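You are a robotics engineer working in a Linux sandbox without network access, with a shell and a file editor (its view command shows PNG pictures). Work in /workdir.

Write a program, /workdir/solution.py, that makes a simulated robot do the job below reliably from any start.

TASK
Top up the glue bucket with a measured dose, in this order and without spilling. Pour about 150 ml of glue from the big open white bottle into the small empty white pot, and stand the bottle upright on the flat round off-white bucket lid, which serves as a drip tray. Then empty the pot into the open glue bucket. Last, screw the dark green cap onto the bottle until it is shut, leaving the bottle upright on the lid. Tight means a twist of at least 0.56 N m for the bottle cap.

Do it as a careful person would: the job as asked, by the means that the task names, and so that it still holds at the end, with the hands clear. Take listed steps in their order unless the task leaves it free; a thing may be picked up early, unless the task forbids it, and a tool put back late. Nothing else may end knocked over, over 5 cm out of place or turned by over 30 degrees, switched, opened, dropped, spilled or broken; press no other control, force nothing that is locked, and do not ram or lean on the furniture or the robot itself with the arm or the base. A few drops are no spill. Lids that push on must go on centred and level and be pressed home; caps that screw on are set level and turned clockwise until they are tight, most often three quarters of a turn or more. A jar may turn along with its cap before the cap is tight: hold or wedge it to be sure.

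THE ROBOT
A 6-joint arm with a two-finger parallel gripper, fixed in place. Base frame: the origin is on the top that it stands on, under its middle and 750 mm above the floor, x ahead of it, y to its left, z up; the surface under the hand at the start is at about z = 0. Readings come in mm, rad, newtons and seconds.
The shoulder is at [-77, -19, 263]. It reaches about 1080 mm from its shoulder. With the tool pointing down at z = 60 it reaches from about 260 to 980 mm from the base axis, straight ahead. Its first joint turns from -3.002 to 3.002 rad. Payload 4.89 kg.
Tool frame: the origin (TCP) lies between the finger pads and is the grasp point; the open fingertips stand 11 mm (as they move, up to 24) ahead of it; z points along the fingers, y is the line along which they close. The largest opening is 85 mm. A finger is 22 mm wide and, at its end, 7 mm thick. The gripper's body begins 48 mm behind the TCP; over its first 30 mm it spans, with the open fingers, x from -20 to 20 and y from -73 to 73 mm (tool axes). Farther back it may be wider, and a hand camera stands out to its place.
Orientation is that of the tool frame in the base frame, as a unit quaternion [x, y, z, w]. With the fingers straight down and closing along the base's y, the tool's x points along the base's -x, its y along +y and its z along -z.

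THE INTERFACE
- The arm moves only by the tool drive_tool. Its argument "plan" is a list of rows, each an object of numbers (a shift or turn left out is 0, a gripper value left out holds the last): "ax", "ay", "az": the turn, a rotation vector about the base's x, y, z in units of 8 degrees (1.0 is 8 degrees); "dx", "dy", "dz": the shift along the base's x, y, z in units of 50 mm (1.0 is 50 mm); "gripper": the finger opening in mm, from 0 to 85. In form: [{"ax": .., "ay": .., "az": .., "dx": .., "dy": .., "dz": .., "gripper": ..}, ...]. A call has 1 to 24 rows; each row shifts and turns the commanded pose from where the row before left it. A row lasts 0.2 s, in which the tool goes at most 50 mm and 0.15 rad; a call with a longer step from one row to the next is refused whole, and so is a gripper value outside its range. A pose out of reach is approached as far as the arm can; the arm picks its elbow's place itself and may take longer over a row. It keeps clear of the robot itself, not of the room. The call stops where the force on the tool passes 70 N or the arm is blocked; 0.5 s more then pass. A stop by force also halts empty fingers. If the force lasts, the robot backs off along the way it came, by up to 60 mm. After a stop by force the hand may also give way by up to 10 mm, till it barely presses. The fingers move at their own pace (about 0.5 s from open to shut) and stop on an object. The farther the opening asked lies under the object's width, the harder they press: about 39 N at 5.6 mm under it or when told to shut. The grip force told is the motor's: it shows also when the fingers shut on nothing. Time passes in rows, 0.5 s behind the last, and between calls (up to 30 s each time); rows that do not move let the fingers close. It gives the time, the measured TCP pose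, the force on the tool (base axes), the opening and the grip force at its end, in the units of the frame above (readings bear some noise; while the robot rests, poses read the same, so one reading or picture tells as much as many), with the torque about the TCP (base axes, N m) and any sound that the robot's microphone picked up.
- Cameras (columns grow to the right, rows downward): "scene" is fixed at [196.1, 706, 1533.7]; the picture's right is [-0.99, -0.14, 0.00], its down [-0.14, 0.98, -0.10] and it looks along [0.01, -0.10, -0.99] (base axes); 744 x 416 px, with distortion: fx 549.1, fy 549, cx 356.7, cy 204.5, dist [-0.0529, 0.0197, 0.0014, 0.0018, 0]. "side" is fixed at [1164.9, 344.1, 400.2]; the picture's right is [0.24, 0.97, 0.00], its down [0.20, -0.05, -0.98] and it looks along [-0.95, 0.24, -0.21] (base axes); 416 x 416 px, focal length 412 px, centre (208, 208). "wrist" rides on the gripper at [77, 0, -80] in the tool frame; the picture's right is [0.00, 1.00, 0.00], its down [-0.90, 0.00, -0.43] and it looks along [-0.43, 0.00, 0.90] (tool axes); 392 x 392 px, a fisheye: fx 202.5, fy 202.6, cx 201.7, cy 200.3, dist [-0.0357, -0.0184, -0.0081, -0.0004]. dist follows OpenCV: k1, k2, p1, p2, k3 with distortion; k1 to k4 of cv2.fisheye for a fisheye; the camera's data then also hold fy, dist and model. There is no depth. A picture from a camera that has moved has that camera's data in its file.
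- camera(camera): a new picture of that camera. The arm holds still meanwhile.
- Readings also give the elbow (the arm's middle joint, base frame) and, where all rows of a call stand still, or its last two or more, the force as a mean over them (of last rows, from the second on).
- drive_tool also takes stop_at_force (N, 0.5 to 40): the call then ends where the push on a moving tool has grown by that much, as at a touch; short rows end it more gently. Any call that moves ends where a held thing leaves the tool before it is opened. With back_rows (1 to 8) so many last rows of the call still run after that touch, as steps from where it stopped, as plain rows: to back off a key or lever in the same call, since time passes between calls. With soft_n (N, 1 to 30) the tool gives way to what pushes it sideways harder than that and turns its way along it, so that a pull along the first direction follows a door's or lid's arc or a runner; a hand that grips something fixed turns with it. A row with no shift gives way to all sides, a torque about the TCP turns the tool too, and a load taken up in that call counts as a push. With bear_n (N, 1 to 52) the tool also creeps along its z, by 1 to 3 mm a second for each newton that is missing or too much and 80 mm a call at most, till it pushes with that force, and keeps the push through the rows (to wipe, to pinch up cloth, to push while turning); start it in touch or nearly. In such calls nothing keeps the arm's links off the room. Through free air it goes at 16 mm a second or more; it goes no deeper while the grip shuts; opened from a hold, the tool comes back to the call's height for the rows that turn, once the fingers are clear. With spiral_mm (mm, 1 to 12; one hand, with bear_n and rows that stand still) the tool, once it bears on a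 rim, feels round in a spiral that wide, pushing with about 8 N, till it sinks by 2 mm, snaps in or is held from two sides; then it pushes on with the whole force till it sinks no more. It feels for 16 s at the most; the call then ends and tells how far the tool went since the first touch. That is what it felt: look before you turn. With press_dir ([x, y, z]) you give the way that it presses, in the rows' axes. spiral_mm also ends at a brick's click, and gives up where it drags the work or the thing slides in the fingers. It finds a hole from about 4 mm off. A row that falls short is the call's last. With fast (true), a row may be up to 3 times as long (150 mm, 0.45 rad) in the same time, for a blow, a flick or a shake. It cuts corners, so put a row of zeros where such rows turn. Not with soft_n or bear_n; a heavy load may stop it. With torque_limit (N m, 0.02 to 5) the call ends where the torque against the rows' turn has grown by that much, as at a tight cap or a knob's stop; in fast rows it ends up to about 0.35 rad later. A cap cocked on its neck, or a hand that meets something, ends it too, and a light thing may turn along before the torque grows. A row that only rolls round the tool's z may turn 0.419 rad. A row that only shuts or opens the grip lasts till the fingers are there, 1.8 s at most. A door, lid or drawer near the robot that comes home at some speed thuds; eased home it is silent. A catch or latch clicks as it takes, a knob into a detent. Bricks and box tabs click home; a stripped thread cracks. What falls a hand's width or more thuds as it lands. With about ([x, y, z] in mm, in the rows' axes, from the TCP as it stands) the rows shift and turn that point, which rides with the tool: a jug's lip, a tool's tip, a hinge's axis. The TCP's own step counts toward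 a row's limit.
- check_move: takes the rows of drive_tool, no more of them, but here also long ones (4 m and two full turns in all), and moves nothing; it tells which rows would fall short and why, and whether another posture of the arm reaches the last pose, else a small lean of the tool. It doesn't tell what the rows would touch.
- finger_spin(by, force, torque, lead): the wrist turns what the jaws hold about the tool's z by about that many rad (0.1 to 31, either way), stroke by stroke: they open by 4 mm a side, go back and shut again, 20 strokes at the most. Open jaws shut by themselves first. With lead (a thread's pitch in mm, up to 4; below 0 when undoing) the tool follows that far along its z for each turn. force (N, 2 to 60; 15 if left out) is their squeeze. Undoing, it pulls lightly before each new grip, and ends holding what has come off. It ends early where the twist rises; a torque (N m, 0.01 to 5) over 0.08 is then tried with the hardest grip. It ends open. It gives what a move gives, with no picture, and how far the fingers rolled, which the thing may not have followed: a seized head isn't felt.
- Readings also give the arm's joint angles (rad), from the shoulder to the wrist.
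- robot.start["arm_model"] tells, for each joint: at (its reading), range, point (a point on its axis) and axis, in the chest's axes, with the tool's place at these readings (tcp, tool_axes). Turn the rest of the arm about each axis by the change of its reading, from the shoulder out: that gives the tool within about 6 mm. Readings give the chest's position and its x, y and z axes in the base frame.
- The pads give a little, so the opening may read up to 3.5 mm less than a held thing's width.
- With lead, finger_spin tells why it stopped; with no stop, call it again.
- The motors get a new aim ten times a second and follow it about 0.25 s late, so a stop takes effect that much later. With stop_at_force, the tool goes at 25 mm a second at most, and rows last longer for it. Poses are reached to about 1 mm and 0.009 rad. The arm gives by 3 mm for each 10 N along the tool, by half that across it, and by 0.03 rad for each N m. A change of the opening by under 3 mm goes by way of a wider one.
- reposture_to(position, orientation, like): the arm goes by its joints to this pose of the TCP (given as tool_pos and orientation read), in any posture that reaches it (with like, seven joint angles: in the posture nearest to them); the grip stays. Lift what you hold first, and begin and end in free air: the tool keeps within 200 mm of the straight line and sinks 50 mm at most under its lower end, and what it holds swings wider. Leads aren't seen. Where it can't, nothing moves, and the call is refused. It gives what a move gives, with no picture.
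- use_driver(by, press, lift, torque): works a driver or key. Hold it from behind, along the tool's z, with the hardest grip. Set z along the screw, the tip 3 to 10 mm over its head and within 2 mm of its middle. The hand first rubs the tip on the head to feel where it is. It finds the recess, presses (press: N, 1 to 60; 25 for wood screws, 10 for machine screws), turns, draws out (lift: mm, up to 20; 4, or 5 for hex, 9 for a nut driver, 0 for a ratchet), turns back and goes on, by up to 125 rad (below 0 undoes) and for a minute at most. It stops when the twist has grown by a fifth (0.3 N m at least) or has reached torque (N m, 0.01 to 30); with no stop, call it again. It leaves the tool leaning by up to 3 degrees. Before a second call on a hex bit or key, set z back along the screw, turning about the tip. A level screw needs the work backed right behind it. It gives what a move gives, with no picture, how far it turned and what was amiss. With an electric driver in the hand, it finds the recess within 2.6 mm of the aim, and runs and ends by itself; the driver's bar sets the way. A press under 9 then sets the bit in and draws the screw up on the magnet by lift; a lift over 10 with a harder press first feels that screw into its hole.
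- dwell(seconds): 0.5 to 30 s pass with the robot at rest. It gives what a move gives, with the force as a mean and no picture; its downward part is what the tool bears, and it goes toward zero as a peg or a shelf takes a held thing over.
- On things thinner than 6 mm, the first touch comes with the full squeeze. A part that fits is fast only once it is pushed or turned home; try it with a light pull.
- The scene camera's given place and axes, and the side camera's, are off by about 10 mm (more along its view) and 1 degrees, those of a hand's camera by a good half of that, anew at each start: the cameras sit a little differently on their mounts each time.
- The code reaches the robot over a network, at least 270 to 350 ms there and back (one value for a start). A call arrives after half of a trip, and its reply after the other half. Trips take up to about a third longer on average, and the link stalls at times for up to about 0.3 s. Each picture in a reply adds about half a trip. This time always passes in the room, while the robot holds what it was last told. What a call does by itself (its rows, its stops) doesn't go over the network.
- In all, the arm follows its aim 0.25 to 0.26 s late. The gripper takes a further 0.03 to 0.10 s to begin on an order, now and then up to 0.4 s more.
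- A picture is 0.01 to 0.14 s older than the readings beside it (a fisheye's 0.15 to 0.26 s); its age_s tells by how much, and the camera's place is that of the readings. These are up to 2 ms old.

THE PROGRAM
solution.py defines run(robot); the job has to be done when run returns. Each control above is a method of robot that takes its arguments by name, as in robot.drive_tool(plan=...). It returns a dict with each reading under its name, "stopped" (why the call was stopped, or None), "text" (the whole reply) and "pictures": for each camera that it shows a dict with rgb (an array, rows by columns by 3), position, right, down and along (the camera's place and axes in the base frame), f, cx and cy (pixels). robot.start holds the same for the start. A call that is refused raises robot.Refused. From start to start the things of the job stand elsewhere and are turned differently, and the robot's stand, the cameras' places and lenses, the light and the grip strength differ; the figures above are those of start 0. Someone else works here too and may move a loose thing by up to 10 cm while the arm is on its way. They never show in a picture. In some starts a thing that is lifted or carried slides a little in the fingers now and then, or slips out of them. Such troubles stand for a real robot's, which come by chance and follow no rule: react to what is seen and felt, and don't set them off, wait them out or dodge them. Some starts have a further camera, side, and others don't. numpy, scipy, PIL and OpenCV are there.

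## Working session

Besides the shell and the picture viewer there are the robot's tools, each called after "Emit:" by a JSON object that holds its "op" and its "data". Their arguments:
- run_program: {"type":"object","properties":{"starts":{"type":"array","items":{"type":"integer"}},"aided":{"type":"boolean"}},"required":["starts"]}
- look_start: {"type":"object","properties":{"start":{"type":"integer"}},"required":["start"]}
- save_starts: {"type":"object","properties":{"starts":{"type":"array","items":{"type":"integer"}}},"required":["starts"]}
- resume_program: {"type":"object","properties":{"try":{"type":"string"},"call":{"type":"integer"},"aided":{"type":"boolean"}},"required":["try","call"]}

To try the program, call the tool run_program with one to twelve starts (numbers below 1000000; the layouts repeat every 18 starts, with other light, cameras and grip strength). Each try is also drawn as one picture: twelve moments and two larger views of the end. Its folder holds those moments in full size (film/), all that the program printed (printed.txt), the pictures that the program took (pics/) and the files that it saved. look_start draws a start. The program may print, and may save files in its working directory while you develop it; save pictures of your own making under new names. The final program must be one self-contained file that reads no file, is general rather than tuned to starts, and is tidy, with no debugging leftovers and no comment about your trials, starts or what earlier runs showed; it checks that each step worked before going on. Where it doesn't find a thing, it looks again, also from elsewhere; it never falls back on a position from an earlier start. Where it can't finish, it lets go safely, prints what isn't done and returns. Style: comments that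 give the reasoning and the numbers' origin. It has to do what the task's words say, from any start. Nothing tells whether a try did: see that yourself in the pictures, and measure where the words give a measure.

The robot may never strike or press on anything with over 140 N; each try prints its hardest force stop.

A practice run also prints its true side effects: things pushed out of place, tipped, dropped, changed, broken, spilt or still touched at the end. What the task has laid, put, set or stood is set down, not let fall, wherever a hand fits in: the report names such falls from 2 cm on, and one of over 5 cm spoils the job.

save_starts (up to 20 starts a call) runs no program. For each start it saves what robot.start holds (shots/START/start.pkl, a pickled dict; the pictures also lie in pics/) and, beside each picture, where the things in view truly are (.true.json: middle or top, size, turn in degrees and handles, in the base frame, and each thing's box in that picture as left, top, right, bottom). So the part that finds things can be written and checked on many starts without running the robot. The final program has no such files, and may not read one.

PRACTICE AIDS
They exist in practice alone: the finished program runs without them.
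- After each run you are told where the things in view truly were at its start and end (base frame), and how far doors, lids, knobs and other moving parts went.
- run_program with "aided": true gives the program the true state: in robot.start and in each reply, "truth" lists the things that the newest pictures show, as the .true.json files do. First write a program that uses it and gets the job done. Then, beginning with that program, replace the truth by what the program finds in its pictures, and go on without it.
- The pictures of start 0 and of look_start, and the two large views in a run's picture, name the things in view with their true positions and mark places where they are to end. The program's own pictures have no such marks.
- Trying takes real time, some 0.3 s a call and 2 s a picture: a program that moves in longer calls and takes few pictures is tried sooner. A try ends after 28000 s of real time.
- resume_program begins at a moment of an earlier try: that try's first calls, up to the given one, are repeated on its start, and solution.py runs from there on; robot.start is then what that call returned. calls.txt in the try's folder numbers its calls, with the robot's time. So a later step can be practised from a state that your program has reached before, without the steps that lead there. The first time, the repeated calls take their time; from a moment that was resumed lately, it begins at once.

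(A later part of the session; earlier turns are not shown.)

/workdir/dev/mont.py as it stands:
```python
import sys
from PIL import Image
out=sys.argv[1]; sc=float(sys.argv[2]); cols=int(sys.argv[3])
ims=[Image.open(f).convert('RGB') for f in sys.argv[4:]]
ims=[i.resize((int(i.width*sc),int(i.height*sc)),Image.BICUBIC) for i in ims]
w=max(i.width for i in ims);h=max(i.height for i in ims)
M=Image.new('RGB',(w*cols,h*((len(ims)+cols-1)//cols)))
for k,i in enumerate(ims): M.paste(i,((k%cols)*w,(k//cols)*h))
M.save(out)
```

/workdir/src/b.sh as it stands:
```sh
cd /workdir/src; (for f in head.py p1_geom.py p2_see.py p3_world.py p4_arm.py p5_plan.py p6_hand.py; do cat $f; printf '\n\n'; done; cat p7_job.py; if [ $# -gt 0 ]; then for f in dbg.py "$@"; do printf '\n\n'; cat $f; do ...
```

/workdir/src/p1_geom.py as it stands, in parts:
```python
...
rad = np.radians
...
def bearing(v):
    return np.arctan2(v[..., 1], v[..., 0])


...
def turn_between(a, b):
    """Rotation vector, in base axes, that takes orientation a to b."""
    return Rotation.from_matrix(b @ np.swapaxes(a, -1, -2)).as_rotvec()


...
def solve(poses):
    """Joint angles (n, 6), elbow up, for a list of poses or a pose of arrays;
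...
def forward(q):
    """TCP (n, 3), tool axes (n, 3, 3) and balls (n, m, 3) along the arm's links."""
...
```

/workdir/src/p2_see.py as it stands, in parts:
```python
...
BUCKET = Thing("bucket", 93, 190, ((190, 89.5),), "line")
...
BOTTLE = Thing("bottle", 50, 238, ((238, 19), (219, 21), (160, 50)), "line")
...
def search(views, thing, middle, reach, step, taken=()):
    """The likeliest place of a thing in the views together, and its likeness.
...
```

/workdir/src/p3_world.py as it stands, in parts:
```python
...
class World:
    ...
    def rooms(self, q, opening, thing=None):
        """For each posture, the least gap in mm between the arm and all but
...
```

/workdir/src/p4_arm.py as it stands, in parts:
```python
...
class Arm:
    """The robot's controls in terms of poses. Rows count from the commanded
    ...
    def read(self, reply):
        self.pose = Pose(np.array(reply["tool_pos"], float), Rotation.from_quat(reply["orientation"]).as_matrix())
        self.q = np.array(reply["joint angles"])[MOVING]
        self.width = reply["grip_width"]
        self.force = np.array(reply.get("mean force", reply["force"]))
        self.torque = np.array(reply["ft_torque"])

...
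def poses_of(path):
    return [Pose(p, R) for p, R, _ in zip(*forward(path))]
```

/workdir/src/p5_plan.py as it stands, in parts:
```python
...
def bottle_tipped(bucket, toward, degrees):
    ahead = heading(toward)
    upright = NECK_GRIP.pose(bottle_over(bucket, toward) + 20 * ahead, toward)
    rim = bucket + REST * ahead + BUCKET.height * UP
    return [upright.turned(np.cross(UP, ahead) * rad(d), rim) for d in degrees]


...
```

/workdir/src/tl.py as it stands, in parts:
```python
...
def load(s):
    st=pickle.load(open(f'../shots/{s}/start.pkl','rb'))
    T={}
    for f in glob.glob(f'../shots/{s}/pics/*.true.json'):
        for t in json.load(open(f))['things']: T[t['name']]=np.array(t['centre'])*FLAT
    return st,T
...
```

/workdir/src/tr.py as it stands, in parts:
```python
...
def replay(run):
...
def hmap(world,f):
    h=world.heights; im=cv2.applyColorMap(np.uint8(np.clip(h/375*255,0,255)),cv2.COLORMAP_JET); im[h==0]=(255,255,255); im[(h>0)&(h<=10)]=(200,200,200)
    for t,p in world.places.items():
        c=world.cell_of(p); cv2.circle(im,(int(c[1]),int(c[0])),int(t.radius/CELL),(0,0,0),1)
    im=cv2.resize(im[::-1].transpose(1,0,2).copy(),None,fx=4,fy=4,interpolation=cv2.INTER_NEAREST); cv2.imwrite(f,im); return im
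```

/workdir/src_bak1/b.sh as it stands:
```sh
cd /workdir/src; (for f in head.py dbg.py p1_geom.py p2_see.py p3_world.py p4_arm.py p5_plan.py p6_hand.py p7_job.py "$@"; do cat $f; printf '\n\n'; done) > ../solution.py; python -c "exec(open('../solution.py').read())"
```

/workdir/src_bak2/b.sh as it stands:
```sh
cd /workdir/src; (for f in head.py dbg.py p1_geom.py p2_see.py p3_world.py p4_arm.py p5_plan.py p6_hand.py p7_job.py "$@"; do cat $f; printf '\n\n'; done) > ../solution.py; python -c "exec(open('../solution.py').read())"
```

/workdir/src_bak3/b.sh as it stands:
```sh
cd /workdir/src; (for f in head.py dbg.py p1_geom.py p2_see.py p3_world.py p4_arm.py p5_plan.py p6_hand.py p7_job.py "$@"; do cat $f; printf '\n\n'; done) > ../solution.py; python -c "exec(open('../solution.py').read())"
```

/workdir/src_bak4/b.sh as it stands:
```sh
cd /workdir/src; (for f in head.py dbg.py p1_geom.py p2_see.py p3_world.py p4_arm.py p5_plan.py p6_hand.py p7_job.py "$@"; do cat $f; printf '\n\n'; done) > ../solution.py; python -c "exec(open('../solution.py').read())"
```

View /tmp/m.png

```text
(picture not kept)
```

```bash
cd /workdir; awk '/^Poured/{f=1} f{print} /empty_pot/{if(f)exit}' runs/047_start108/printed.txt | grep -v "spot \(cap\|pot\|bucket\)\|truth\|settle" | cut -c1-170 | head -90
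```

```text
Poured 147 ml.
# 250 back_out<stand_bottle 18  p [278.9 482.3 261.5] F [-0.5  0.2 -8.6] T [-0.06 -0.07 -0.02] w 36.4 q6 0.50 
# 252 touch<check_slide<stand_bottle 7 {'stop_at_force': 4} p [276.4 480.8 248.7] F [-0.7  0.1 -6.7] T [ 0.01 -0.01  0.  ] w 36.4 q6 0.50 STOP stopped in row 7: the force
Trouble while trying to stand the bottle on the lid: the bottle has slid down in the fingers.
# 254 back_out<let_go<let_go 1  p [274.2 482.2 260.3] F [-0.3  0.6 -9.1] T [0.   0.02 0.  ] w 36.4 q6 0.50 
# 256 touch<set_down<let_go 13 {'stop_at_force': 4} p [274.8 483.3 248.8] F [ 0.1  0.2 -6.9] T [-0.04 -0.05 -0.03] w 36.4 q6 0.50 STOP stopped in row 6: the force on the 
# 257 go<set_down<let_go 1  p [274.9 482.5 248.5] F [ 0.3  0.3 -3.6] T [ 0.07 -0.1   0.02] w 36.4 q6 0.50 
# 259 grip<release<set_down 1  p [275.6 483.2 248.8] F [-0.1  0.2 -1.4] T [0.02 0.03 0.  ] w 85.1 q6 0.50 
# 261 retreat<release<set_down 5  p [366.  458.7 302.7] F [-0.9 -0.6  0.4] T [-0.01  0.01  0.03] w 85.1 q6 0.41 
#      spot bottle fish [255.3 493.9   0. ] d [-19.4  11.6] sh 0.74 r 17.8 ok 
# 265 travel_to<travel<approach 7  p [339.9 540.5 285.9] F [ 1.  -1.3 -0.2] T [0.01 0.02 0.  ] w 85.1 q6 0.13 
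#      spot lid scene [288.  657.4   0. ] d [-0.  -1.2] sh 0.93 r 101.3 ok 
#      spot bottle fish [254.7 493.5   0. ] d [-0.5 -0.4] sh 0.81 r 18.3 ok 
#      spot bottle fish [255.3 493.7   0. ] d [0.6 0.2] sh 0.74 r 18.4 ok 
# 276 touch<grasp<take 4 {'stop_at_force': 6} p [254.9 492.7 233.8] F [ 0.2  0.9 -0.1] T [-0.01  0.   -0.01] w 85.1 q6 0.15 
# 280 grip<grasp<take 1  p [255.5 494.1 233.2] F [ 0.2 -0.4  1. ] T [-0.29 -0.3   0.01] w 38.8 q6 0.16 
# 283 carry<stand_bottle 10  p [288.2 658.9 260. ] F [ 0.  -2.  -0.8] T [-0.17 -0.01  0.04] w 5.1 q6 0.62 
Trouble while trying to stand the bottle on the lid: the bottle has slipped.
# 286 grip<release<let_go 1  p [288.2 658.6 260.9] F [ 0.1 -1.   0.2] T [-0.07  0.03  0.  ] w 85.1 q6 0.61 
# 287 retreat<release<let_go 5  p [382.4 641.9 315.4] F [-0.6 -0.8 -1.3] T [0.   0.01 0.02] w 84.9 q6 0.52 
#      spot bottle fish [274.4 551.8   9. ] d [ -13.6 -106.8] sh 0.77 r 17.3 ok 
# 290 travel_to<travel<approach 4  p [369.4 552.8 288.6] F [-0.9 -0.3  0.1] T [-0.03 -0.01 -0.04] w 85.3 q6 0.36 
#      spot lid scene [305.1 695.8   0. ] d [17.1 37.2] sh 0.87 r 101.4 ok 
Trouble while trying to stand the bottle on the lid: the lid has been moved.
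# 302 travel_to<travel<approach 40  p [185.  517.9 287.1] F [-0.3 -0.9  0.7] T [ 0.   -0.03  0.  ] w 85.2 q6 -2.40 
#      spot lid fish [336.2 727.5   0. ] d [31.  31.6] sh 0.50 r 103.0 no 
#      spot lid scene [319.7 698.8   0. ] d [14.6  3. ] sh 0.84 r 101.4 ok 
Trouble while trying to stand the bottle on the lid: the lid has been moved.
# 306 travel_to<travel<approach 2  p [185.1 519.3 286.5] F [ 0.2 -1.6  0.4] T [ 0.   -0.03  0.04] w 84.8 q6 -2.38 
#      spot lid fish [342.6 730.    0. ] d [22.9 31.2] sh 0.50 r 102.8 no 
#      spot lid scene [324.4 700.8   0. ] d [4.7 2. ] sh 0.87 r 101.4 ok 
#      spot bottle fish [272.4 560.3   0. ] d [-2.   8.5] sh 0.93 r 18.4 ok 
#      spot bottle fish [254.8 571.3   0. ] d [-17.5  11. ] sh 0.98 r 18.6 ok 
# 313 go<approach<take 2  p [185. 520. 287.] F [ 0.3 -0.8  0.1] T [ 0.01  0.   -0.01] w 85.4 q6 -2.39 
Trouble while trying to stand the bottle on the lid: the bottle isn't where it was.
# 316 travel_to<travel<approach 3  p [171.7 523.7 288.2] F [-0.8  0.4  0.4] T [ 0.   -0.01  0.  ] w 85.0 q6 -2.58 
#      spot lid fish [346.4 736.    0. ] d [26.7 37.2] sh 0.60 r 101.3 no 
#      spot lid scene [327.9 709.    0. ] d [ 8.1 10.1] sh 0.96 r 101.3 ok 
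Trouble while trying to stand the bottle on the lid: the lid has been moved.
# 320 travel_to<travel<approach 2  p [172.6 523.7 287. ] F [-0.3 -0.5  0.3] T [-0.01  0.    0.02] w 85.0 q6 -2.59 
#      spot lid fish [328.  711.4   0. ] d [0.2 2.4] sh 0.61 r 102.5 no 
#      spot lid scene [327.9 709.    0. ] d [0. 0.] sh 0.96 r 101.3 ok 
#      spot bottle fish [266.2 572.1   0. ] d [11.4  0.8] sh 0.99 r 18.3 ok 
#      spot bottle fish [266.3 571.8   0. ] d [ 0.1 -0.3] sh 1.00 r 18.2 ok 
# 331 touch<grasp<take 4 {'stop_at_force': 6} p [265.3 570.9 230.7] F [ 0.5 -0.9  0.2] T [ 0.04 -0.01  0.01] w 85.2 q6 -2.74 
# 335 grip<grasp<take 1  p [266.1 573.  232.9] F [-0.4  0.8  0.5] T [-0.11 -0.07 -0.02] w 38.9 q6 -2.74 
# 338 carry<stand_bottle 10  p [313.8 680.5 261.2] F [ 0.1  0.4 -0.9] T [ 0.01 -0.01 -0.02] w 0.0 q6 -2.75 STOP stopped in row 10: the held thing left the tool; the comma
Trouble while trying to stand the bottle on the lid: stopped in row 10: the held thing left the tool; the commanded pose is now the measured one.
# 340 retreat<release<let_go 2  p [312.  681.2 301.1] F [ 0.5  0.1 -0.4] T [ 0.01 -0.03 -0.01] w 0.0 q6 -2.75 
# 341 grip<release<let_go 1  p [312.1 681.1 301. ] F [-0.1  0.1 -0.1] T [-0.02 -0.02  0.  ] w 85.0 q6 -2.75 
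# 343 retreat<release<let_go 5  p [230.6 632.8 358.4] F [-0.3 -0.6 -0.2] T [-0.01 -0.01 -0.02] w 85.0 q6 -2.65 
#      spot bottle fish [260.3 581.9   9. ] d [-52.2 -97.5] sh 0.48 r 18.3 ok 
# 346 travel_to<travel<approach 4  p [179.4 533.6 286.4] F [-0.1 -0.2  0. ] T [ 0.01 -0.02  0.  ] w 85.0 q6 -2.60 
#      spot lid fish [346.2 731.8   0. ] d [18.4 22.9] sh 0.50 r 102.7 no 
#      spot lid scene [326.8 705.3   0. ] d [-1.1 -3.7] sh 0.82 r 101.6 ok 
#      spot bottle fish [261.5 580.7   0. ] d [ 1.2 -1.2] sh 0.61 r 17.7 ok 
#      spot bottle fish [264.5 583.8   0. ] d [3.  3.1] sh 0.66 r 18.4 ok 
# 356 touch<grasp<take 4 {'stop_at_force': 6} p [265.4 583.5 232.4] F [-0.1 -0.5  0.2] T [-0.02 -0.01  0.01] w 85.0 q6 -2.74 
# 360 grip<grasp<take 1  p [263.6 585.1 234.7] F [-0.6  0.3  3.4] T [0.5  0.05 0.07] w 40.5 q6 -2.72 
# 362 carry<stand_bottle 6  p [327.9 709.4 258.4] F [ -0.7  -0.2 -10.1] T [ 0.04 -0.02  0.03] w 37.6 q6 -2.75 
#      spot lid fish [425.9 742.6   0. ] d [98.  33.6] sh 0.33 r 101.5 no 
#      spot lid scene [327.  708.3   0. ] d [-0.9 -0.6] sh 0.80 r 101.4 ok 
# 366 touch<set_down<stand_bottle 12 {'stop_at_force': 4} p [327.8 710.4 247.1] F [ 0.1 -0.6 -8.2] T [ 0.04 -0.04  0.01] w 37.6 q6 -2.75 STOP stopped in row 6: the force 
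# 367 go<set_down<stand_bottle 1  p [328.1 710.6 247.1] F [ 0.2 -1.2 -5.9] T [ 0.01 -0.01  0.01] w 37.6 q6 -2.75 
# 369 grip<release<set_down 1  p [327.8 711.1 247.7] F [-0.2 -0.1 -2. ] T [ 0.03  0.02 -0.02] w 85.2 q6 -2.75 
# 371 retreat<release<set_down 5  p [245.3 661.5 299.4] F [-0.3  0.1  0. ] T [0.01 0.04 0.  ] w 85.2 q6 -2.67 
#      spot bottle fish [321.1 705.4   9. ] d [-5.  -5.3] sh 0.96 r 18.2 ok 
#      spot lid fish [326.  709.4   0. ] d [-1.9  0.4] sh 0.66 r 101.9 ok 
#      spot lid scene [327.2 708.5   0. ] d [-0.6 -0.4] sh 1.00 r 101.3 ok 
# 379 travel_to<travel<approach 18  p [ 53.2 565.6 161.2] F [-0.5 -0.6  0.3] T [-0.01 -0.02  0.04] w 36.0 q6 -0.76 
#      spot lid fish [329.6 712.2   0. ] d [1.8 3.3] sh 0.48 r 103.0 no 
#      spot lid scene [327.2 708.5   0. ] d [-0.6 -0.4] sh 1.00 r 101.3 ok 
#      spot bottle scene [322.9 706.6   9. ] d [1.8 1.3] sh 0.98 r 17.9 ok 
# 389 touch<grasp<take 4 {'stop_at_force': 6} p [104.5 511.6  81.9] F [ 0.2 -0.2 -1.2] T [ 0.02 -0.01  0.  ] w 36.0 q6 -0.83 
# 392 grip<grasp<take 1  p [105.8 510.6  82.4] F [0.4 0.  0.6] T [0.08 0.02 0.  ] w 8.7 q6 -0.83 
# 393 carry<empty_pot 1  p [107.2 511.  112.2] F [ 0.4  0.2 -1.9] T [ 0.07 -0.06  0.03] w 8.7 q6 -0.83 
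```

```bash
cd /workdir; awk '$4=="camera" && $2>255 && $2<372 {print $1,$2}' runs/047_start108/calls.txt | tr '\n' ';'; fs=$(for n in $(awk '$4=="camera" && $2>255 && $2<360 {printf "%03d\n",$1}' runs/047_start108/calls.txt); do ls runs/047_start108/pics/${n}_wrist.png 2>/dev/null; done); echo $fs | tr ' ' '\n' | xargs -n1 basename | tr '\n' ' '; python dev/mont.py /tmp/m.png 0.8 5 $(echo $fs | tr ' ' '\n' | awk 'NR==1||NR==2||NR==4||NR==5||NR==6||NR==7||NR==8||NR==10||NR==12||NR==13||NR==14||NR==15||NR==16||NR==17||NR==19')
```

```text
85 261.3;87 265.2;88 265.7;89 266.7;92 270.7;100 283.5;101 283.9;104 287.7;106 290.2;107 290.7;108 291.7;109 292.1;112 302.5;113 303.0;114 304.3;115 304.8;117 306.7;118 307.2;119 308.8;122 311.8;124 313.5;125 313.9;127 316.1;128 316.5;129 318.1;130 318.6;132 320.6;133 321.0;134 322.4;137 325.6;145 337.9;146 338.3;150 343.6;152 346.1;153 346.6;154 347.9;157 351.0;165 362.7;166 363.2;171 371.3;172 371.8;085_wrist.png 104_wrist.png 106_wrist.png 108_wrist.png 124_wrist.png 128_wrist.png 132_wrist.png 134_wrist.png 137_wrist.png 152_wrist.png 154_wrist.png 157_wrist.png 
```

View /tmp/m.png

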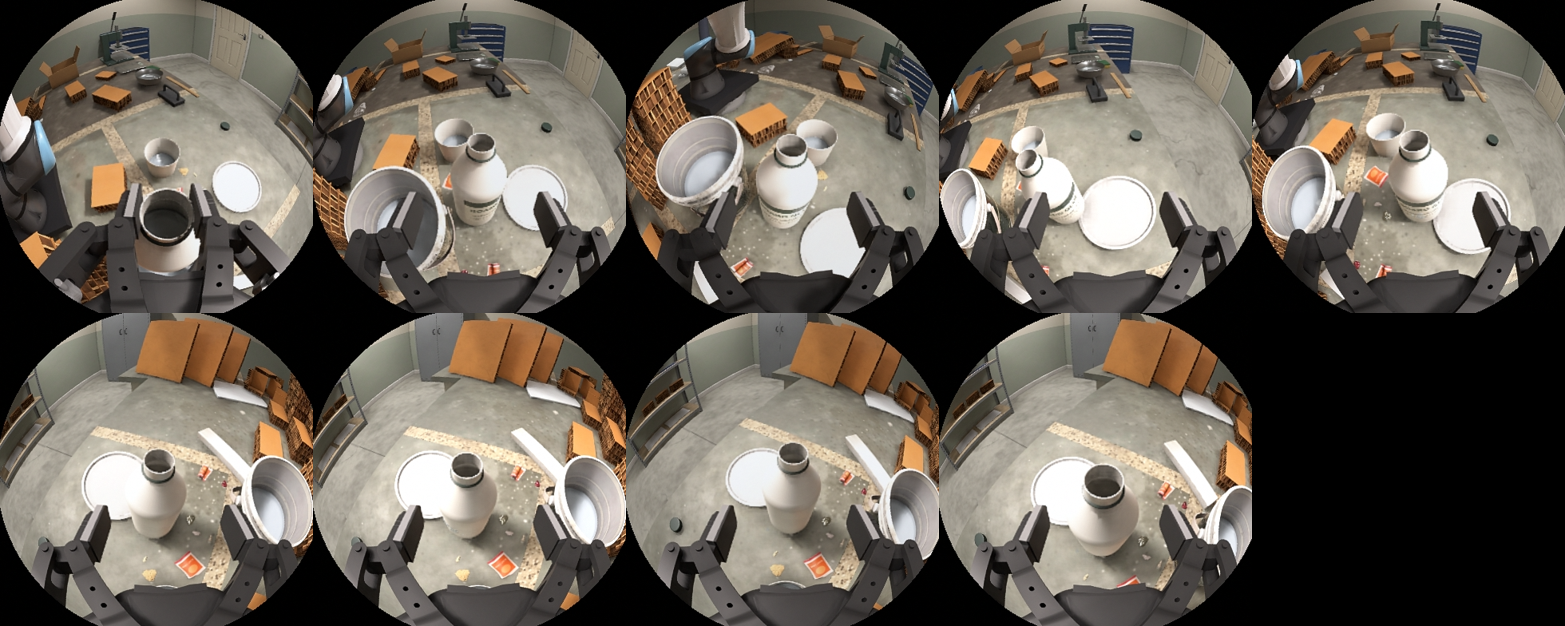

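```bash
cd /workdir; for s in 109 112 114 116; do echo == $s; grep -v "spot \|truth\|settle\|Looking" runs/047_start$s/printed.txt | grep -B4 -A1 "^Trouble" | grep -v "push<\|twist_cap\|tighten_cap" | cut -c1-165; done
```

```text
== 109
# 65 travel_to<travel<approach 7  p [ 659.9 -433.2  289.4] F [-0.4  0.7  0.8] T [ 0.02  0.   -0.01] w 84.7 q6 -2.87 
# 75 touch<grasp<take 4 {'stop_at_force': 6} p [ 695.8 -519.2  231.3] F [ 0.5  0.5 -0.6] T [-0.04  0.    0.01] w 84.7 q6 -2.91 
# 78 grip<grasp<take 1  p [ 696.  -519.8  232.5] F [-0.2  0.1 -0. ] T [-0.01  0.01  0.01] w 39.3 q6 -2.91 
# 80 carry<fill_pot 13  p [ 640.8 -442.8  253.6] F [-0.5  0.3  0.1] T [0.02 0.01 0.05] w 0.0 q6 -2.89 STOP stopped in row 7: the held thing left the tool; the comman
Trouble while trying to pour 150 ml into the pot: stopped in row 7: the held thing left the tool; the commanded pose is now the measured one.
# 83 retreat<release<let_go 2  p [ 641.1 -443.3  292.3] F [0.1 0.3 0.6] T [-0.01 -0.01 -0.02] w 0.0 q6 -2.89 
== 112
# 70 travel_to<travel<approach 27  p [314.3 791.  285.8] F [ 0.5 -0.6  0.5] T [-0.02 -0.01  0.  ] w 85.7 q6 0.89 
# 80 touch<grasp<take 4 {'stop_at_force': 6} p [224.2 820.5 232.7] F [ 0.4 -0.7  0. ] T [-0.01 -0.02  0.01] w 85.7 q6 1.06 
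# 84 grip<grasp<take 1  p [223.7 820.9 232.2] F [ 0.  -0.1  0.5] T [-0.05  0.02  0.15] w 39.0 q6 1.05 
# 87 carry<fill_pot 10  p [237.7 615.3 257.9] F [ 0.4 -0.5 -0.8] T [-0.01 -0.01  0.01] w 0.0 q6 0.48 STOP stopped in row 10: the held thing left the tool; the comman
Trouble while trying to pour 150 ml into the pot: stopped in row 10: the held thing left the tool; the commanded pose is now the measured one.
# 89 retreat<release<let_go 2  p [238.3 614.5 298.7] F [0.1 0.1 0.2] T [0. 0. 0.] w 0.0 q6 0.48 
--
# 278 rest 30 [-0.02 -0.01 -9.43] [0.   0.02 0.03] 36.5
Poured 148 ml.
# 286 back_out<stand_bottle 31  p [206.7 775.3 260. ] F [ -0.1  -0.8 -10. ] T [ 0.06  0.04 -0.04] w 36.5 q6 0.81 
# 289 touch<check_slide<stand_bottle 7 {'stop_at_force': 4} p [207.8 775.1 243.8] F [ 0.3  0.6 -8.8] T [ 0.03  0.04 -0.02] w 36.5 q6 0.80 STOP stopped in row 7: the 
Trouble while trying to stand the bottle on the lid: the bottle has slid down in the fingers.
# 291 back_out<let_go<let_go 1  p [207.5 775.  261.3] F [-0.4  0.1 -8.8] T [ 0.06  0.07 -0.01] w 36.5 q6 0.80 
--
Trouble while trying to screw the cap on tight: the cap took only 0.56 N m.
# 550 glide<measure<cap_on_bottle 6  p [251.5 632.7 305.5] F [ 1.2 -0.1  0.7] T [ 0.01 -0.03  0.  ] w 70.3 q6 -1.73 
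--
Trouble while trying to screw the cap on tight: a fingertip is sliding off the cap.
# 606 glide<measure<cap_on_bottle 5  p [319.1 609.4 304.8] F [-0.7  0.5 -0.1] T [ 0.01 -0.02 -0.04] w 70.5 q6 1.31 
--
Trouble while trying to screw the cap on tight: a fingertip is sliding off the cap.
# 662 glide<measure<cap_on_bottle 5  p [253.  634.1 306.4] F [ 0.3  0.2 -0.4] T [-0.03 -0.02 -0.02] w 69.8 q6 -1.72 
== 114
# 64 touch<set_down<fetch_pot 10 {'stop_at_force': 4} p [ 37.2 484.1  90.4] F [-0.9 -0.3  1.2] T [ 0.01  0.02 -0.01] w 6.9 q6 -0.77 STOP stopped in row 6: the force 
# 65 go<set_down<fetch_pot 1  p [ 37.1 484.1  90.3] F [ 0.1 -0.6  3. ] T [ 0.05 -0.02  0.  ] w 6.9 q6 -0.76 
# 66 grip<release<set_down 1  p [ 37.4 484.3  89.3] F [-0.2 -0.1  0.7] T [0. 0. 0.] w 35.9 q6 -0.77 
# 68 retreat<release<set_down 5  p [-33.7 515.6 165.6] F [-0.4  0.5  0.2] T [ 0.01 -0.05 -0.03] w 35.9 q6 -0.65 
Trouble while trying to pour 150 ml into the pot: the pot doesn't stand where the stream will fall.
# 76 travel_to<travel<approach 24  p [121.5 598.2 160.6] F [-0.1 -0.4 -0.1] T [-0.02  0.01  0.02] w 35.9 q6 0.50 
# 86 touch<grasp<take 4 {'stop_at_force': 6} p [ 54.  552.8  81.7] F [-0.1  0.2 -0.5] T [ 0.    0.05 -0.01] w 35.9 q6 0.55 
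# 89 grip<grasp<take 1  p [ 54.3 553.6  81.8] F [ 0.2 -0.1 -0.1] T [0.   0.05 0.  ] w 11.0 q6 0.54 
Trouble while trying to pour 150 ml into the pot: the fingers have not got the pot.
# 92 grip<release<let_go 1  p [ 54.4 553.6  81.9] F [ 0.1 -0.   0. ] T [-0.01 -0.01 -0.02] w 35.5 q6 0.54 
--
# 259 rest 1 [-0.01 -0.04 -9.43] [ 0.    0.04 -0.02] 36.6
# 290 rest 30 [-0.08 -0.02 -9.45] [ 0.   -0.01  0.01] 36.6
Poured 148 ml.
# 298 back_out<stand_bottle 30  p [160.8 730.6 264.6] F [ 0.5  0.  -0.8] T [ 0.01 -0.03  0.01] w 0.2 q6 1.36 STOP stopped in row 6: the held thing left the tool; the
Trouble while trying to stand the bottle on the lid: stopped in row 6: the held thing left the tool; the commanded pose is now the measured one.
# 300 retreat<release<let_go 2  p [160.3 729.5 304.3] F [0.2 0.4 0.4] T [ 0.02 -0.04 -0.02] w 0.2 q6 1.36 
== 116
# 75 travel_to<travel<approach 34  p [298.  825.  288.1] F [ 0.1  0.4 -0.7] T [ 0.02 -0.01 -0.04] w 85.1 q6 0.97 
# 86 touch<grasp<take 4 {'stop_at_force': 6} p [209.2 855.3 231.9] F [0.1 1.2 0.1] T [ 0.02  0.   -0.01] w 85.1 q6 1.13 
# 89 grip<grasp<take 1  p [208.3 855.8 233.2] F [0.2 0.6 0.4] T [-0.15 -0.01  0.11] w 38.7 q6 1.14 
# 91 carry<fill_pot 5  p [213.4 795.5 262.8] F [0.9 0.5 2.7] T [0.04 0.06 0.01] w 3.2 q6 0.83 
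Trouble while trying to pour 150 ml into the pot: the bottle has slipped.
# 94 grip<release<let_go 1  p [212.9 795.4 261.5] F [0.  0.4 0.5] T [-0.03  0.04 -0.03] w 85.3 q6 0.83 
--
# 265 rest 30 [ 0.03  0.05 -9.4 ] [ 0.    0.02 -0.03] 36.5
Poured 154 ml.
# 274 back_out<stand_bottle 30  p [221.3 789.8 263.2] F [ 0.8 -0.1 -9.5] T [-0.02 -0.06 -0.05] w 36.5 q6 0.86 
# 276 touch<check_slide<stand_bottle 7 {'stop_at_force': 4} p [221.7 790.  247.5] F [-0.6  0.4 -8.2] T [-0.01  0.01 -0.02] w 36.5 q6 0.86 STOP stopped in row 7: the 
Trouble while trying to stand the bottle on the lid: the bottle has slid down in the fingers.
# 278 back_out<let_go<let_go 1  p [220.6 790.3 260.2] F [ 0.5  0.5 -9.7] T [-0.01 -0.05 -0.02] w 36.5 q6 0.87 
```

```bash
cd /workdir/src; grep -n "spot pot" ../runs/047_start115/printed.txt | sed -n 5,9p | cut -c1-120; awk '$2>140 && $2<152' ../runs/047_start115/calls.txt; cat > t23.py <<'EOF'
exec(open('tr.py').read())
np.set_printoptions(precision=2)
for r,pot in (('047_start115',(129.4,529)),('047_start111',(62,539))):
    k=replay(r); w=k.world; b=w.places[BUCKET]; toward=bearing(np.array([*pot,0])-b); print(r,b,np.degrees(toward))
    ds=np.arange(0,95,5.); P=bottle_tipped(b,toward,ds); q=solve(P); rooms=w.rooms(q,38,BOTTLE)
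    _,_,balls=forward(q)
    for d,p,qq,ro,bl in zip(ds,P,q,rooms,balls): print(d,p.p.round(),qq,round(ro),'elbow',bl[2].round(),'end',bl[7].round(),'wrist',bl[9].round())
    hmap(w,'/tmp/h%s.png'%r[-3:])
EOF
python t23.py
```

```text
49:#      spot pot fish [129.  528.4   0. ] d [-1.3  1. ] sh 0.81 r 54.5 ok 
50:#      spot pot scene [129.4 528.5   0. ] d [-0.9  1.1] sh 0.99 r 53.9 ok 
56:#      spot pot fish [129.1 529.6   0. ] d [-1.2  2.2] sh 0.99 r 53.8 ok 
75:#      spot pot fish [127.7 527.9   0. ] d [-1.4 -1.7] sh 0.79 r 53.8 ok 
76:#      spot pot scene [129.5 528.5   0. ] d [ 0.4 -1.1] sh 0.98 r 53.9 ok 
58 143.8 s dwell
59 144.2 s camera
60 145.9 s drive_tool
61 148.6 s drive_tool
62 151.2 s drive_tool
63 151.6 s camera
047_start115 [267.91 270.91   0.  ] 118.2208920494052
0.0 [250. 304. 372.] [-0.05 -0.42  2.22  1.08  0.74  0.69] 23 elbow [-105.  146.  651.] end [269. -11. 560.] wrist [350. 119. 494.]
5.0 [243. 318. 376.] [ 0.03 -0.46  2.22  1.2   0.75  0.86] 45 elbow [-132.  130.  644.] end [257.   7. 568.] wrist [337. 143. 515.]
10.0 [235. 332. 378.] [ 0.13 -0.48  2.22  1.34  0.77  1.04] 50 elbow [-152.  110.  640.] end [249.  25. 573.] wrist [323. 169. 534.]
15.0 [227. 347. 379.] [ 0.23 -0.48  2.22  1.48  0.82  1.21] 55 elbow [-163.   88.  640.] end [245.  44. 575.] wrist [308. 196. 550.]
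20.0 [219. 361. 379.] [ 0.34 -0.47  2.21  1.61  0.88  1.37] 61 elbow [-166.   65.  643.] end [244.  65. 577.] wrist [293. 224. 564.]
25.0 [212. 376. 377.] [ 0.45 -0.44  2.19  1.72  0.96  1.52] 69 elbow [-161.   45.  648.] end [246.  90. 578.] wrist [277. 253. 575.]
30.0 [204. 390. 373.] [ 0.56 -0.39  2.16  1.81  1.05  1.65] 19 elbow [-151.   29.  655.] end [248. 117. 579.] wrist [261. 283. 583.]
35.0 [197. 404. 368.] [ 0.66 -0.35  2.13  1.86  1.14  1.76] 15 elbow [-138.   19.  663.] end [249. 147. 580.] wrist [245. 314. 588.]
40.0 [189. 417. 362.] [ 0.76 -0.29  2.09  1.9   1.23  1.85] 20 elbow [-122.   16.  670.] end [248. 179. 580.] wrist [229. 344. 589.]
45.0 [182. 430. 354.] [ 0.85 -0.23  2.05  1.92  1.33  1.94] 35 elbow [-107.   18.  677.] end [247. 212. 579.] wrist [212. 375. 588.]
50.0 [176. 442. 346.] [ 0.93 -0.17  2.01  1.92  1.41  2.01] 56 elbow [-92.  25. 682.] end [243. 246. 576.] wrist [196. 405. 584.]
55.0 [170. 454. 336.] [ 1.   -0.1   1.97  1.91  1.49  2.08] 80 elbow [-79.  37. 686.] end [238. 280. 572.] wrist [180. 435. 577.]
60.0 [164. 465. 325.] [ 1.07 -0.04  1.92  1.88  1.57  2.15] 98 elbow [-67.  53. 688.] end [233. 313. 567.] wrist [164. 465. 567.]
65.0 [159. 475. 312.] [1.12 0.03 1.88 1.85 1.64 2.2 ] 102 elbow [-58.  71. 688.] end [226. 346. 559.] wrist [149. 493. 554.]
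70.0 [154. 484. 299.] [1.17 0.1  1.83 1.82 1.71 2.26] 107 elbow [-50.  92. 686.] end [218. 378. 549.] wrist [134. 521. 538.]
75.0 [150. 491. 286.] [1.22 0.17 1.78 1.77 1.77 2.31] 110 elbow [-44. 114. 682.] end [211. 408. 537.] wrist [120. 547. 519.]
80.0 [146. 498. 271.] [1.25 0.24 1.74 1.73 1.82 2.36] 105 elbow [-39. 137. 676.] end [203. 438. 523.] wrist [107. 571. 498.]
85.0 [143. 504. 256.] [1.29 0.31 1.69 1.67 1.87 2.41] 100 elbow [-36. 161. 668.] end [196. 466. 507.] wrist [ 94. 594. 475.]
90.0 [140. 508. 240.] [1.31 0.37 1.64 1.62 1.92 2.46] 95 elbow [-33. 185. 658.] end [189. 492. 488.] wrist [ 83. 615. 450.]
047_start111 [269.01 320.79   0.  ] 133.49185467117107
0.0 [244. 348. 372.] [ 0.18 -0.21  2.08  1.11  0.76  0.65] 37 elbow [-52. 119. 679.] end [341.  51. 562.] wrist [388. 196. 494.]
5.0 [232. 359. 376.] [ 0.25 -0.26  2.09  1.22  0.78  0.8 ] 50 elbow [-78. 106. 674.] end [322.  66. 572.] wrist [369. 215. 515.]
10.0 [221. 371. 378.] [ 0.32 -0.29  2.1   1.34  0.8   0.94] 53 elbow [-99.  92. 670.] end [306.  82. 579.] wrist [349. 237. 534.]
15.0 [210. 383. 379.] [ 0.4  -0.31  2.1   1.45  0.85  1.09] 58 elbow [-113.   75.  668.] end [293.  99. 583.] wrist [328. 259. 550.]
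20.0 [199. 395. 379.] [ 0.49 -0.31  2.09  1.56  0.9   1.23] 63 elbow [-120.   59.  667.] end [283. 119. 586.] wrist [306. 282. 564.]
25.0 [187. 407. 377.] [ 0.58 -0.31  2.09  1.66  0.97  1.36] 49 elbow [-122.   44.  668.] end [273. 141. 587.] wrist [283. 306. 575.]
30.0 [176. 419. 373.] [ 0.68 -0.29  2.07  1.74  1.05  1.48] 38 elbow [-120.   32.  671.] end [265. 165. 587.] wrist [259. 331. 583.]
35.0 [165. 430. 368.] [ 0.77 -0.26  2.05  1.8   1.13  1.58] 32 elbow [-113.   23.  674.] end [257. 191. 587.] wrist [236. 356. 588.]
40.0 [155. 441. 362.] [ 0.86 -0.22  2.03  1.84  1.22  1.68] 38 elbow [-104.   19.  678.] end [248. 219. 586.] wrist [212. 381. 589.]
45.0 [145. 452. 354.] [ 0.95 -0.18  2.    1.87  1.31  1.77] 52 elbow [-95.  19. 681.] end [238. 248. 583.] wrist [188. 406. 588.]
50.0 [135. 462. 346.] [ 1.03 -0.13  1.97  1.89  1.4   1.85] 71 elbow [-85.  24. 685.] end [227. 277. 579.] wrist [164. 432. 584.]
55.0 [126. 472. 336.] [ 1.1  -0.07  1.94  1.89  1.49  1.92] 96 elbow [-77.  33. 687.] end [215. 307. 574.] wrist [140. 456. 577.]
60.0 [118. 480. 325.] [ 1.17 -0.02  1.9   1.89  1.57  1.98] 100 elbow [-69.  46. 688.] end [202. 337. 567.] wrist [118. 480. 567.]
65.0 [110. 489. 312.] [1.23 0.04 1.87 1.87 1.65 2.05] 103 elbow [-63.  62. 688.] end [188. 366. 558.] wrist [ 95. 504. 554.]
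70.0 [103. 496. 299.] [1.29 0.1  1.83 1.84 1.72 2.11] 107 elbow [-59.  80. 686.] end [174. 394. 547.] wrist [ 74. 526. 538.]
75.0 [ 97. 502. 286.] [1.34 0.16 1.79 1.81 1.79 2.16] 108 elbow [-57. 100. 682.] end [160. 421. 534.] wrist [ 54. 548. 519.]
80.0 [ 91. 508. 271.] [1.38 0.23 1.76 1.78 1.85 2.22] 102 elbow [-56. 121. 677.] end [147. 447. 519.] wrist [ 34. 568. 498.]
85.0 [ 87. 513. 256.] [1.42 0.29 1.72 1.73 1.91 2.28] 96 elbow [-56. 142. 670.] end [134. 472. 502.] wrist [ 17. 587. 475.]
90.0 [ 84. 516. 240.] [1.45 0.36 1.68 1.69 1.97 2.33] 90 elbow [-58. 164. 661.] end [121. 495. 484.] wrist [  0. 604. 450.]
```

```bash
cd /workdir; grep -l check_move src/x*.py dev/*.py; for f in $(grep -l check_move src/x*.py | tail -2); do echo "--- $f"; cat $f; done; grep -rh -m3 "post\|column\|fall short" runs/0[12]*/printed.txt | cut -c1-330 | sort | uniq | head -8; python - <<'EOF'
import pickle
for s in (0,1,2,7,16):
    st=pickle.load(open(f'/workdir/shots/{s}/start.pkl','rb')); print(s,st['joint angles'],st['chest position'],[ (j['point']) for j in st['arm_model']['joints']][:3] if 'joints' in st['arm_model'] else st['arm_model'].keys())
EOF
```

```text
dev/e15.py
dev/e9.py
0.6 row 12, 13, 14, 15, 16, 17, 18, 19, 20, 21, 22, 23 (row 12: the arm would meet the robot's body; short by 11.0 mm and 0.0 rad; no clear posture reache
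0.6 row 12, 13, 14, 15, 16, 17, 18, 19, 20, 21, 22, 23 (row 12: the arm would meet the robot's body; short by 13.0 mm and 0.0 rad; no clear posture reache
0.8 row 9, 10, 11, 12, 13, 14, 15, 16, 17, 18, 19, 20, 21, 22, 23 (row 9: the arm would meet the robot's body; short by 10.0 mm and 0.0 rad; no clear post
0.8 row 9, 10, 11, 12, 13, 14, 15, 16, 17, 18, 19, 20, 21, 22, 23 (row 9: the arm would meet the robot's body; short by 12.0 mm and 0.0 rad; no clear post
1.2 row 9, 10, 11, 12, 13, 14, 15, 16, 17, 18, 19, 20, 21, 22, 23 (row 9: the arm would meet the robot's body; short by 15.0 mm and 0.0 rad; no clear post
1.2 row 9, 10, 11, 12, 13, 14, 15, 16, 17, 18, 19, 20, 21, 22, 23 (row 9: the arm would meet the robot's body; short by 16.0 mm and 0.0 rad; no clear post
a {'stopped': None, 'would fall short': "row 1 (row 1: the arm would meet the robot's body; short by 44.0 mm and 0.0 rad; no clear posture reaches the last pose from here; it does with the tool turned by [-0.209, 0.017, 0.175] rad about the base axes)", 'pictures': {}} would fall short: row 1 (row 1: the arm would meet the robot
a2 {'stopped': None, 'would fall short': "row 1 (row 1: the arm would meet the robot's body; short by 76.0 mm and 0.0 rad; no clear posture reaches the last pose from here; it does with the tool turned by [-0.122, 0.192, 0.122] rad about the base axes)", 'pictures': {}} would fall short: row 1 (row 1: the arm would meet the robo
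0 [1.709, -0.066, 0.0, 1.44, 1.375, 1.571, 1.709] [0.1, -0.1, 263.1] dict_keys(['at', 'range', 'point', 'axis', 'slides', 'tcp', 'tool_axes'])
1 [-1.578, -0.108, 0.0, 1.422, 1.314, 1.571, -1.578] [0.1, 0.0, 263.1] dict_keys(['at', 'range', 'point', 'axis', 'slides', 'tcp', 'tool_axes'])
2 [0.353, -0.166, 0.0, 1.435, 1.269, 1.571, 0.353] [0.0, 0.0, 263.0] dict_keys(['at', 'range', 'point', 'axis', 'slides', 'tcp', 'tool_axes'])
7 [1.189, -0.267, 0.0, 1.503, 1.236, 1.571, 1.189] [0.1, 0.2, 263.1] dict_keys(['at', 'range', 'point', 'axis', 'slides', 'tcp', 'tool_axes'])
16 [0.312, -0.079, 0.0, 1.487, 1.408, 1.571, 0.312] [-0.1, -0.0, 262.9] dict_keys(['at', 'range', 'point', 'axis', 'slides', 'tcp', 'tool_axes'])
```

View /workdir/runs/047_start115/film.png

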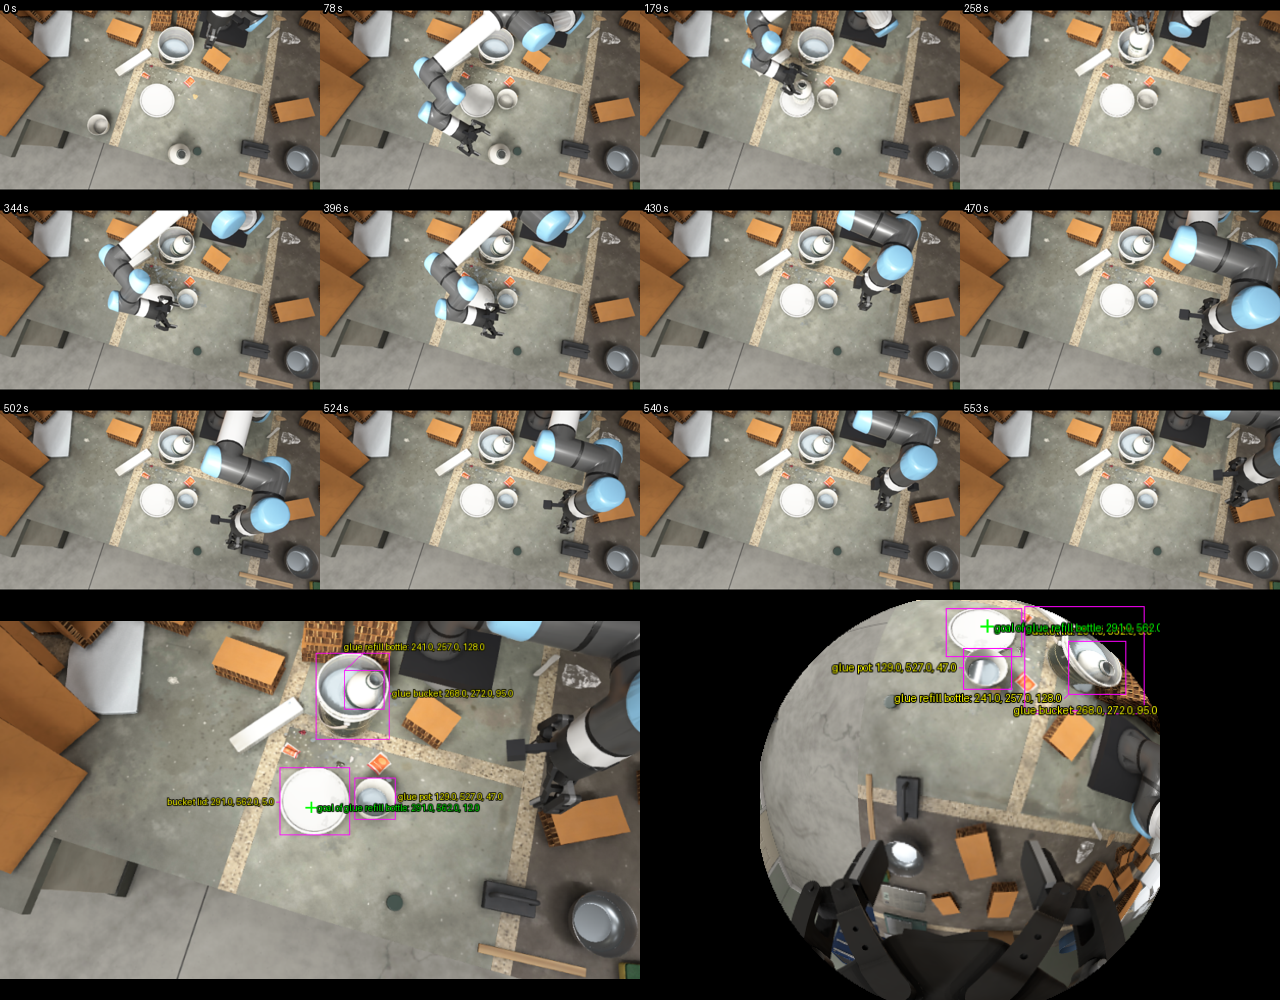

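```bash
cd /workdir; tail -32 dev/e15.py; grep -l "row 12: the arm would meet" runs/*/printed.txt; cut -c1-130 $(grep -l "row 12: the arm would meet" runs/*/printed.txt | head -1) | head -40
```

```text
import re
def run(robot):
    A = Arm(robot)
    def rows_q(qs, p0, R0):
        out = []
        for q in qs:
            p, R = A.kin.fk(np.array(q))[:2]; out += A.rows(p - p0, logr(R @ R0.T), 1); p0, R0 = p, R
        return out
    p0, R0 = A.kin.fk(A.q)[:2]
    for q1 in (-0.2, 0.1, 0.3, 0.45, 0.6, 0.8, 1.0, 1.2, 1.4, 1.6, 1.9):
        q2s = np.arange(-0.14, -0.75, -0.03)
        qs = [[(q1 + A.q[0]) / 2, 0, 1.6, 1.6, 1.57, 0], [q1, 0, 1.6, 1.6, 1.57, 0]] + [[q1, q2, 1.6 - q2, 1.6, 1.57, 0] for q2 in q2s]
        o = robot.check_move(plan=rows_q(qs, p0, R0))
        print(q1, str(o.get('would fall short'))[:150])
runs/027_start14/printed.txt
runs/027_start7/printed.txt
-0.2 None
0.1 None
0.3 None
0.45 None
0.6 row 12, 13, 14, 15, 16, 17, 18, 19, 20, 21, 22, 23 (row 12: the arm would meet the robot's body; short by 13.0 mm and 0.0 rad;
0.8 row 9, 10, 11, 12, 13, 14, 15, 16, 17, 18, 19, 20, 21, 22, 23 (row 9: the arm would meet the robot's body; short by 10.0 mm an
1.0 row 8, 9, 10, 11, 12, 13, 14, 15, 16, 17, 18, 19, 20, 21, 22, 23 (row 8: the arm would meet the robot's body; short by 7.0 mm 
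1.2 row 9, 10, 11, 12, 13, 14, 15, 16, 17, 18, 19, 20, 21, 22, 23 (row 9: the arm would meet the robot's body; short by 15.0 mm an
1.4 None
1.6 None
1.9 None
```

```bash
cd /workdir/src; cat > xf.py <<'EOF'
import re
def run(robot):
    arm = Arm(robot)
    for q3 in (2.2, 1.9):
        out = []
        for q1 in (0.4, 0.45, 0.5, 0.55, 0.6, 0.65, 0.7, 0.8, 0.9, 1.0, 1.1, 1.2, 1.3, 1.35, 1.4, 1.45):
            q2s = np.arange(-0.2, -0.63, -0.02)
            qs = np.array([[(q1 + arm.q[0]) / 2, 0, 1.6, 1.6, 1.57, arm.q[5]], [q1, 0, q3 - 0.3, 1.6, 1.57, arm.q[5]]] + [[q1, q2, q3, 1.8, 1.57, arm.q[5]] for q2 in q2s])
            P = poses_of(qs); plan = []
            for a, b in zip([arm.pose] + P, P):
                step = np.append(turn_between(a.R, b.R) / rad(8), (b.p - a.p) / 50)
                plan.append(dict(zip(("ax", "ay", "az", "dx", "dy", "dz"), step.round(6).tolist())))
            t = str(robot.check_move(plan=plan).get('would fall short'))
            m = re.search(r'\(row (\d+).*?short by ([\d.]+)', t)
            out.append('%.2f:%s' % (q1, '%.2f(%s)' % (q2s[int(m[1]) - 3], m[2]) if m else t[:8]))
        print(q3, ' '.join(out))
EOF
bash b.sh xf.py
```

```text
(no output)
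```

Emit:
{"op": "run_program", "data": {"starts": [7,1]}}

```text
start 7: the program ran to its end; ended at 11 s after 32 calls; force stops 0; side effects: none; picture: runs/048_start7/film.png
truly, at the start (base frame, mm): glue refill bottle middle [103.0, 824.0, 119.0], turned 173.0 degrees; glue pot middle [553.0, 797.0, 45.0], turned -97.0 degrees; bucket lid middle [291.0, 562.0, 5.0], turned 0.0 degrees; glue bucket middle [269.0, 273.0, 95.0], turned -172.0 degrees
truly, at the end (base frame, mm): glue refill bottle middle [103.0, 824.0, 119.0], turned 173.0 degrees; glue pot middle [553.0, 797.0, 45.0], turned -97.0 degrees; bucket lid middle [291.0, 562.0, 5.0], turned 0.0 degrees; glue bucket middle [269.0, 273.0, 95.0], turned -172.0 degrees
2.2 0.40:None 0.45:None 0.50:None 0.55:-0.50(6.0) 0.60:-0.40(5.0) 0.65:-0.36(4.0) 0.70:-0.34(6.0) 0.80:-0.32(8.0) 0.90:-0.30(6.0) 1.00:-0.30(7.0) 1.10:-0.30(7.0) 1.20:-0.30(4.0) 1.30:-0.34(9.0) 1.35:-0.36(6.0) 1.40:-0.44(4.0) 1.45:None
1.9 0.40:None 0.45:None 0.50:-0.62(5.0) 0.55:-0.48(3.0) 0.60:-0.40(6.0) 0.65:-0.36(6.0) 0.70:-0.34(8.0) 0.80:-0.32(10.0) 0.90:-0.30(10.0) 1.00:-0.30(12.0) 1.10:-0.30(12.0) 1.20:-0.30(7.0) 1.30:-0.32(3.0) 1.35:-0.36(8.0) 1.40:None 1.45:None

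start 1: the program ran to its end; ended at 11 s after 32 calls; force stops 0; side effects: none; picture: runs/048_start1/film.png
truly, at the start (base frame, mm): glue refill bottle middle [697.0, -521.0, 119.0], turned 40.0 degrees; glue pot middle [342.0, -411.0, 45.0], turned -152.0 degrees; bucket lid middle [495.0, -240.0, 5.0], turned -45.0 degrees; glue bucket middle [713.0, -38.0, 95.0], turned -37.0 degrees
truly, at the end (base frame, mm): glue refill bottle middle [697.0, -521.0, 119.0], turned 40.0 degrees; glue pot middle [342.0, -411.0, 45.0], turned -152.0 degrees; bucket lid middle [495.0, -240.0, 5.0], turned -45.0 degrees; glue bucket middle [713.0, -38.0, 95.0], turned -37.0 degrees
2.2 0.40:None 0.45:None 0.50:-0.62(7.0) 0.55:-0.48(5.0) 0.60:-0.40(4.0) 0.65:-0.36(3.0) 0.70:-0.34(5.0) 0.80:-0.32(7.0) 0.90:-0.30(5.0) 1.00:-0.30(8.0) 1.10:-0.30(7.0) 1.20:-0.32(10.0) 1.30:-0.34(7.0) 1.35:-0.36(5.0) 1.40:-0.62(270.0) 1.45:-0.62(301.0)
1.9 0.40:None 0.45:None 0.50:-0.60(3.0) 0.55:-0.48(9.0) 0.60:-0.40(7.0) 0.65:-0.36(6.0) 0.70:-0.34(6.0) 0.80:-0.32(11.0) 0.90:-0.30(8.0) 1.00:-0.30(11.0) 1.10:-0.30(11.0) 1.20:-0.30(6.0) 1.30:-0.34(11.0) 1.35:-0.36(7.0) 1.40:-0.62(301.0) 1.45:-0.62(331.0)
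```

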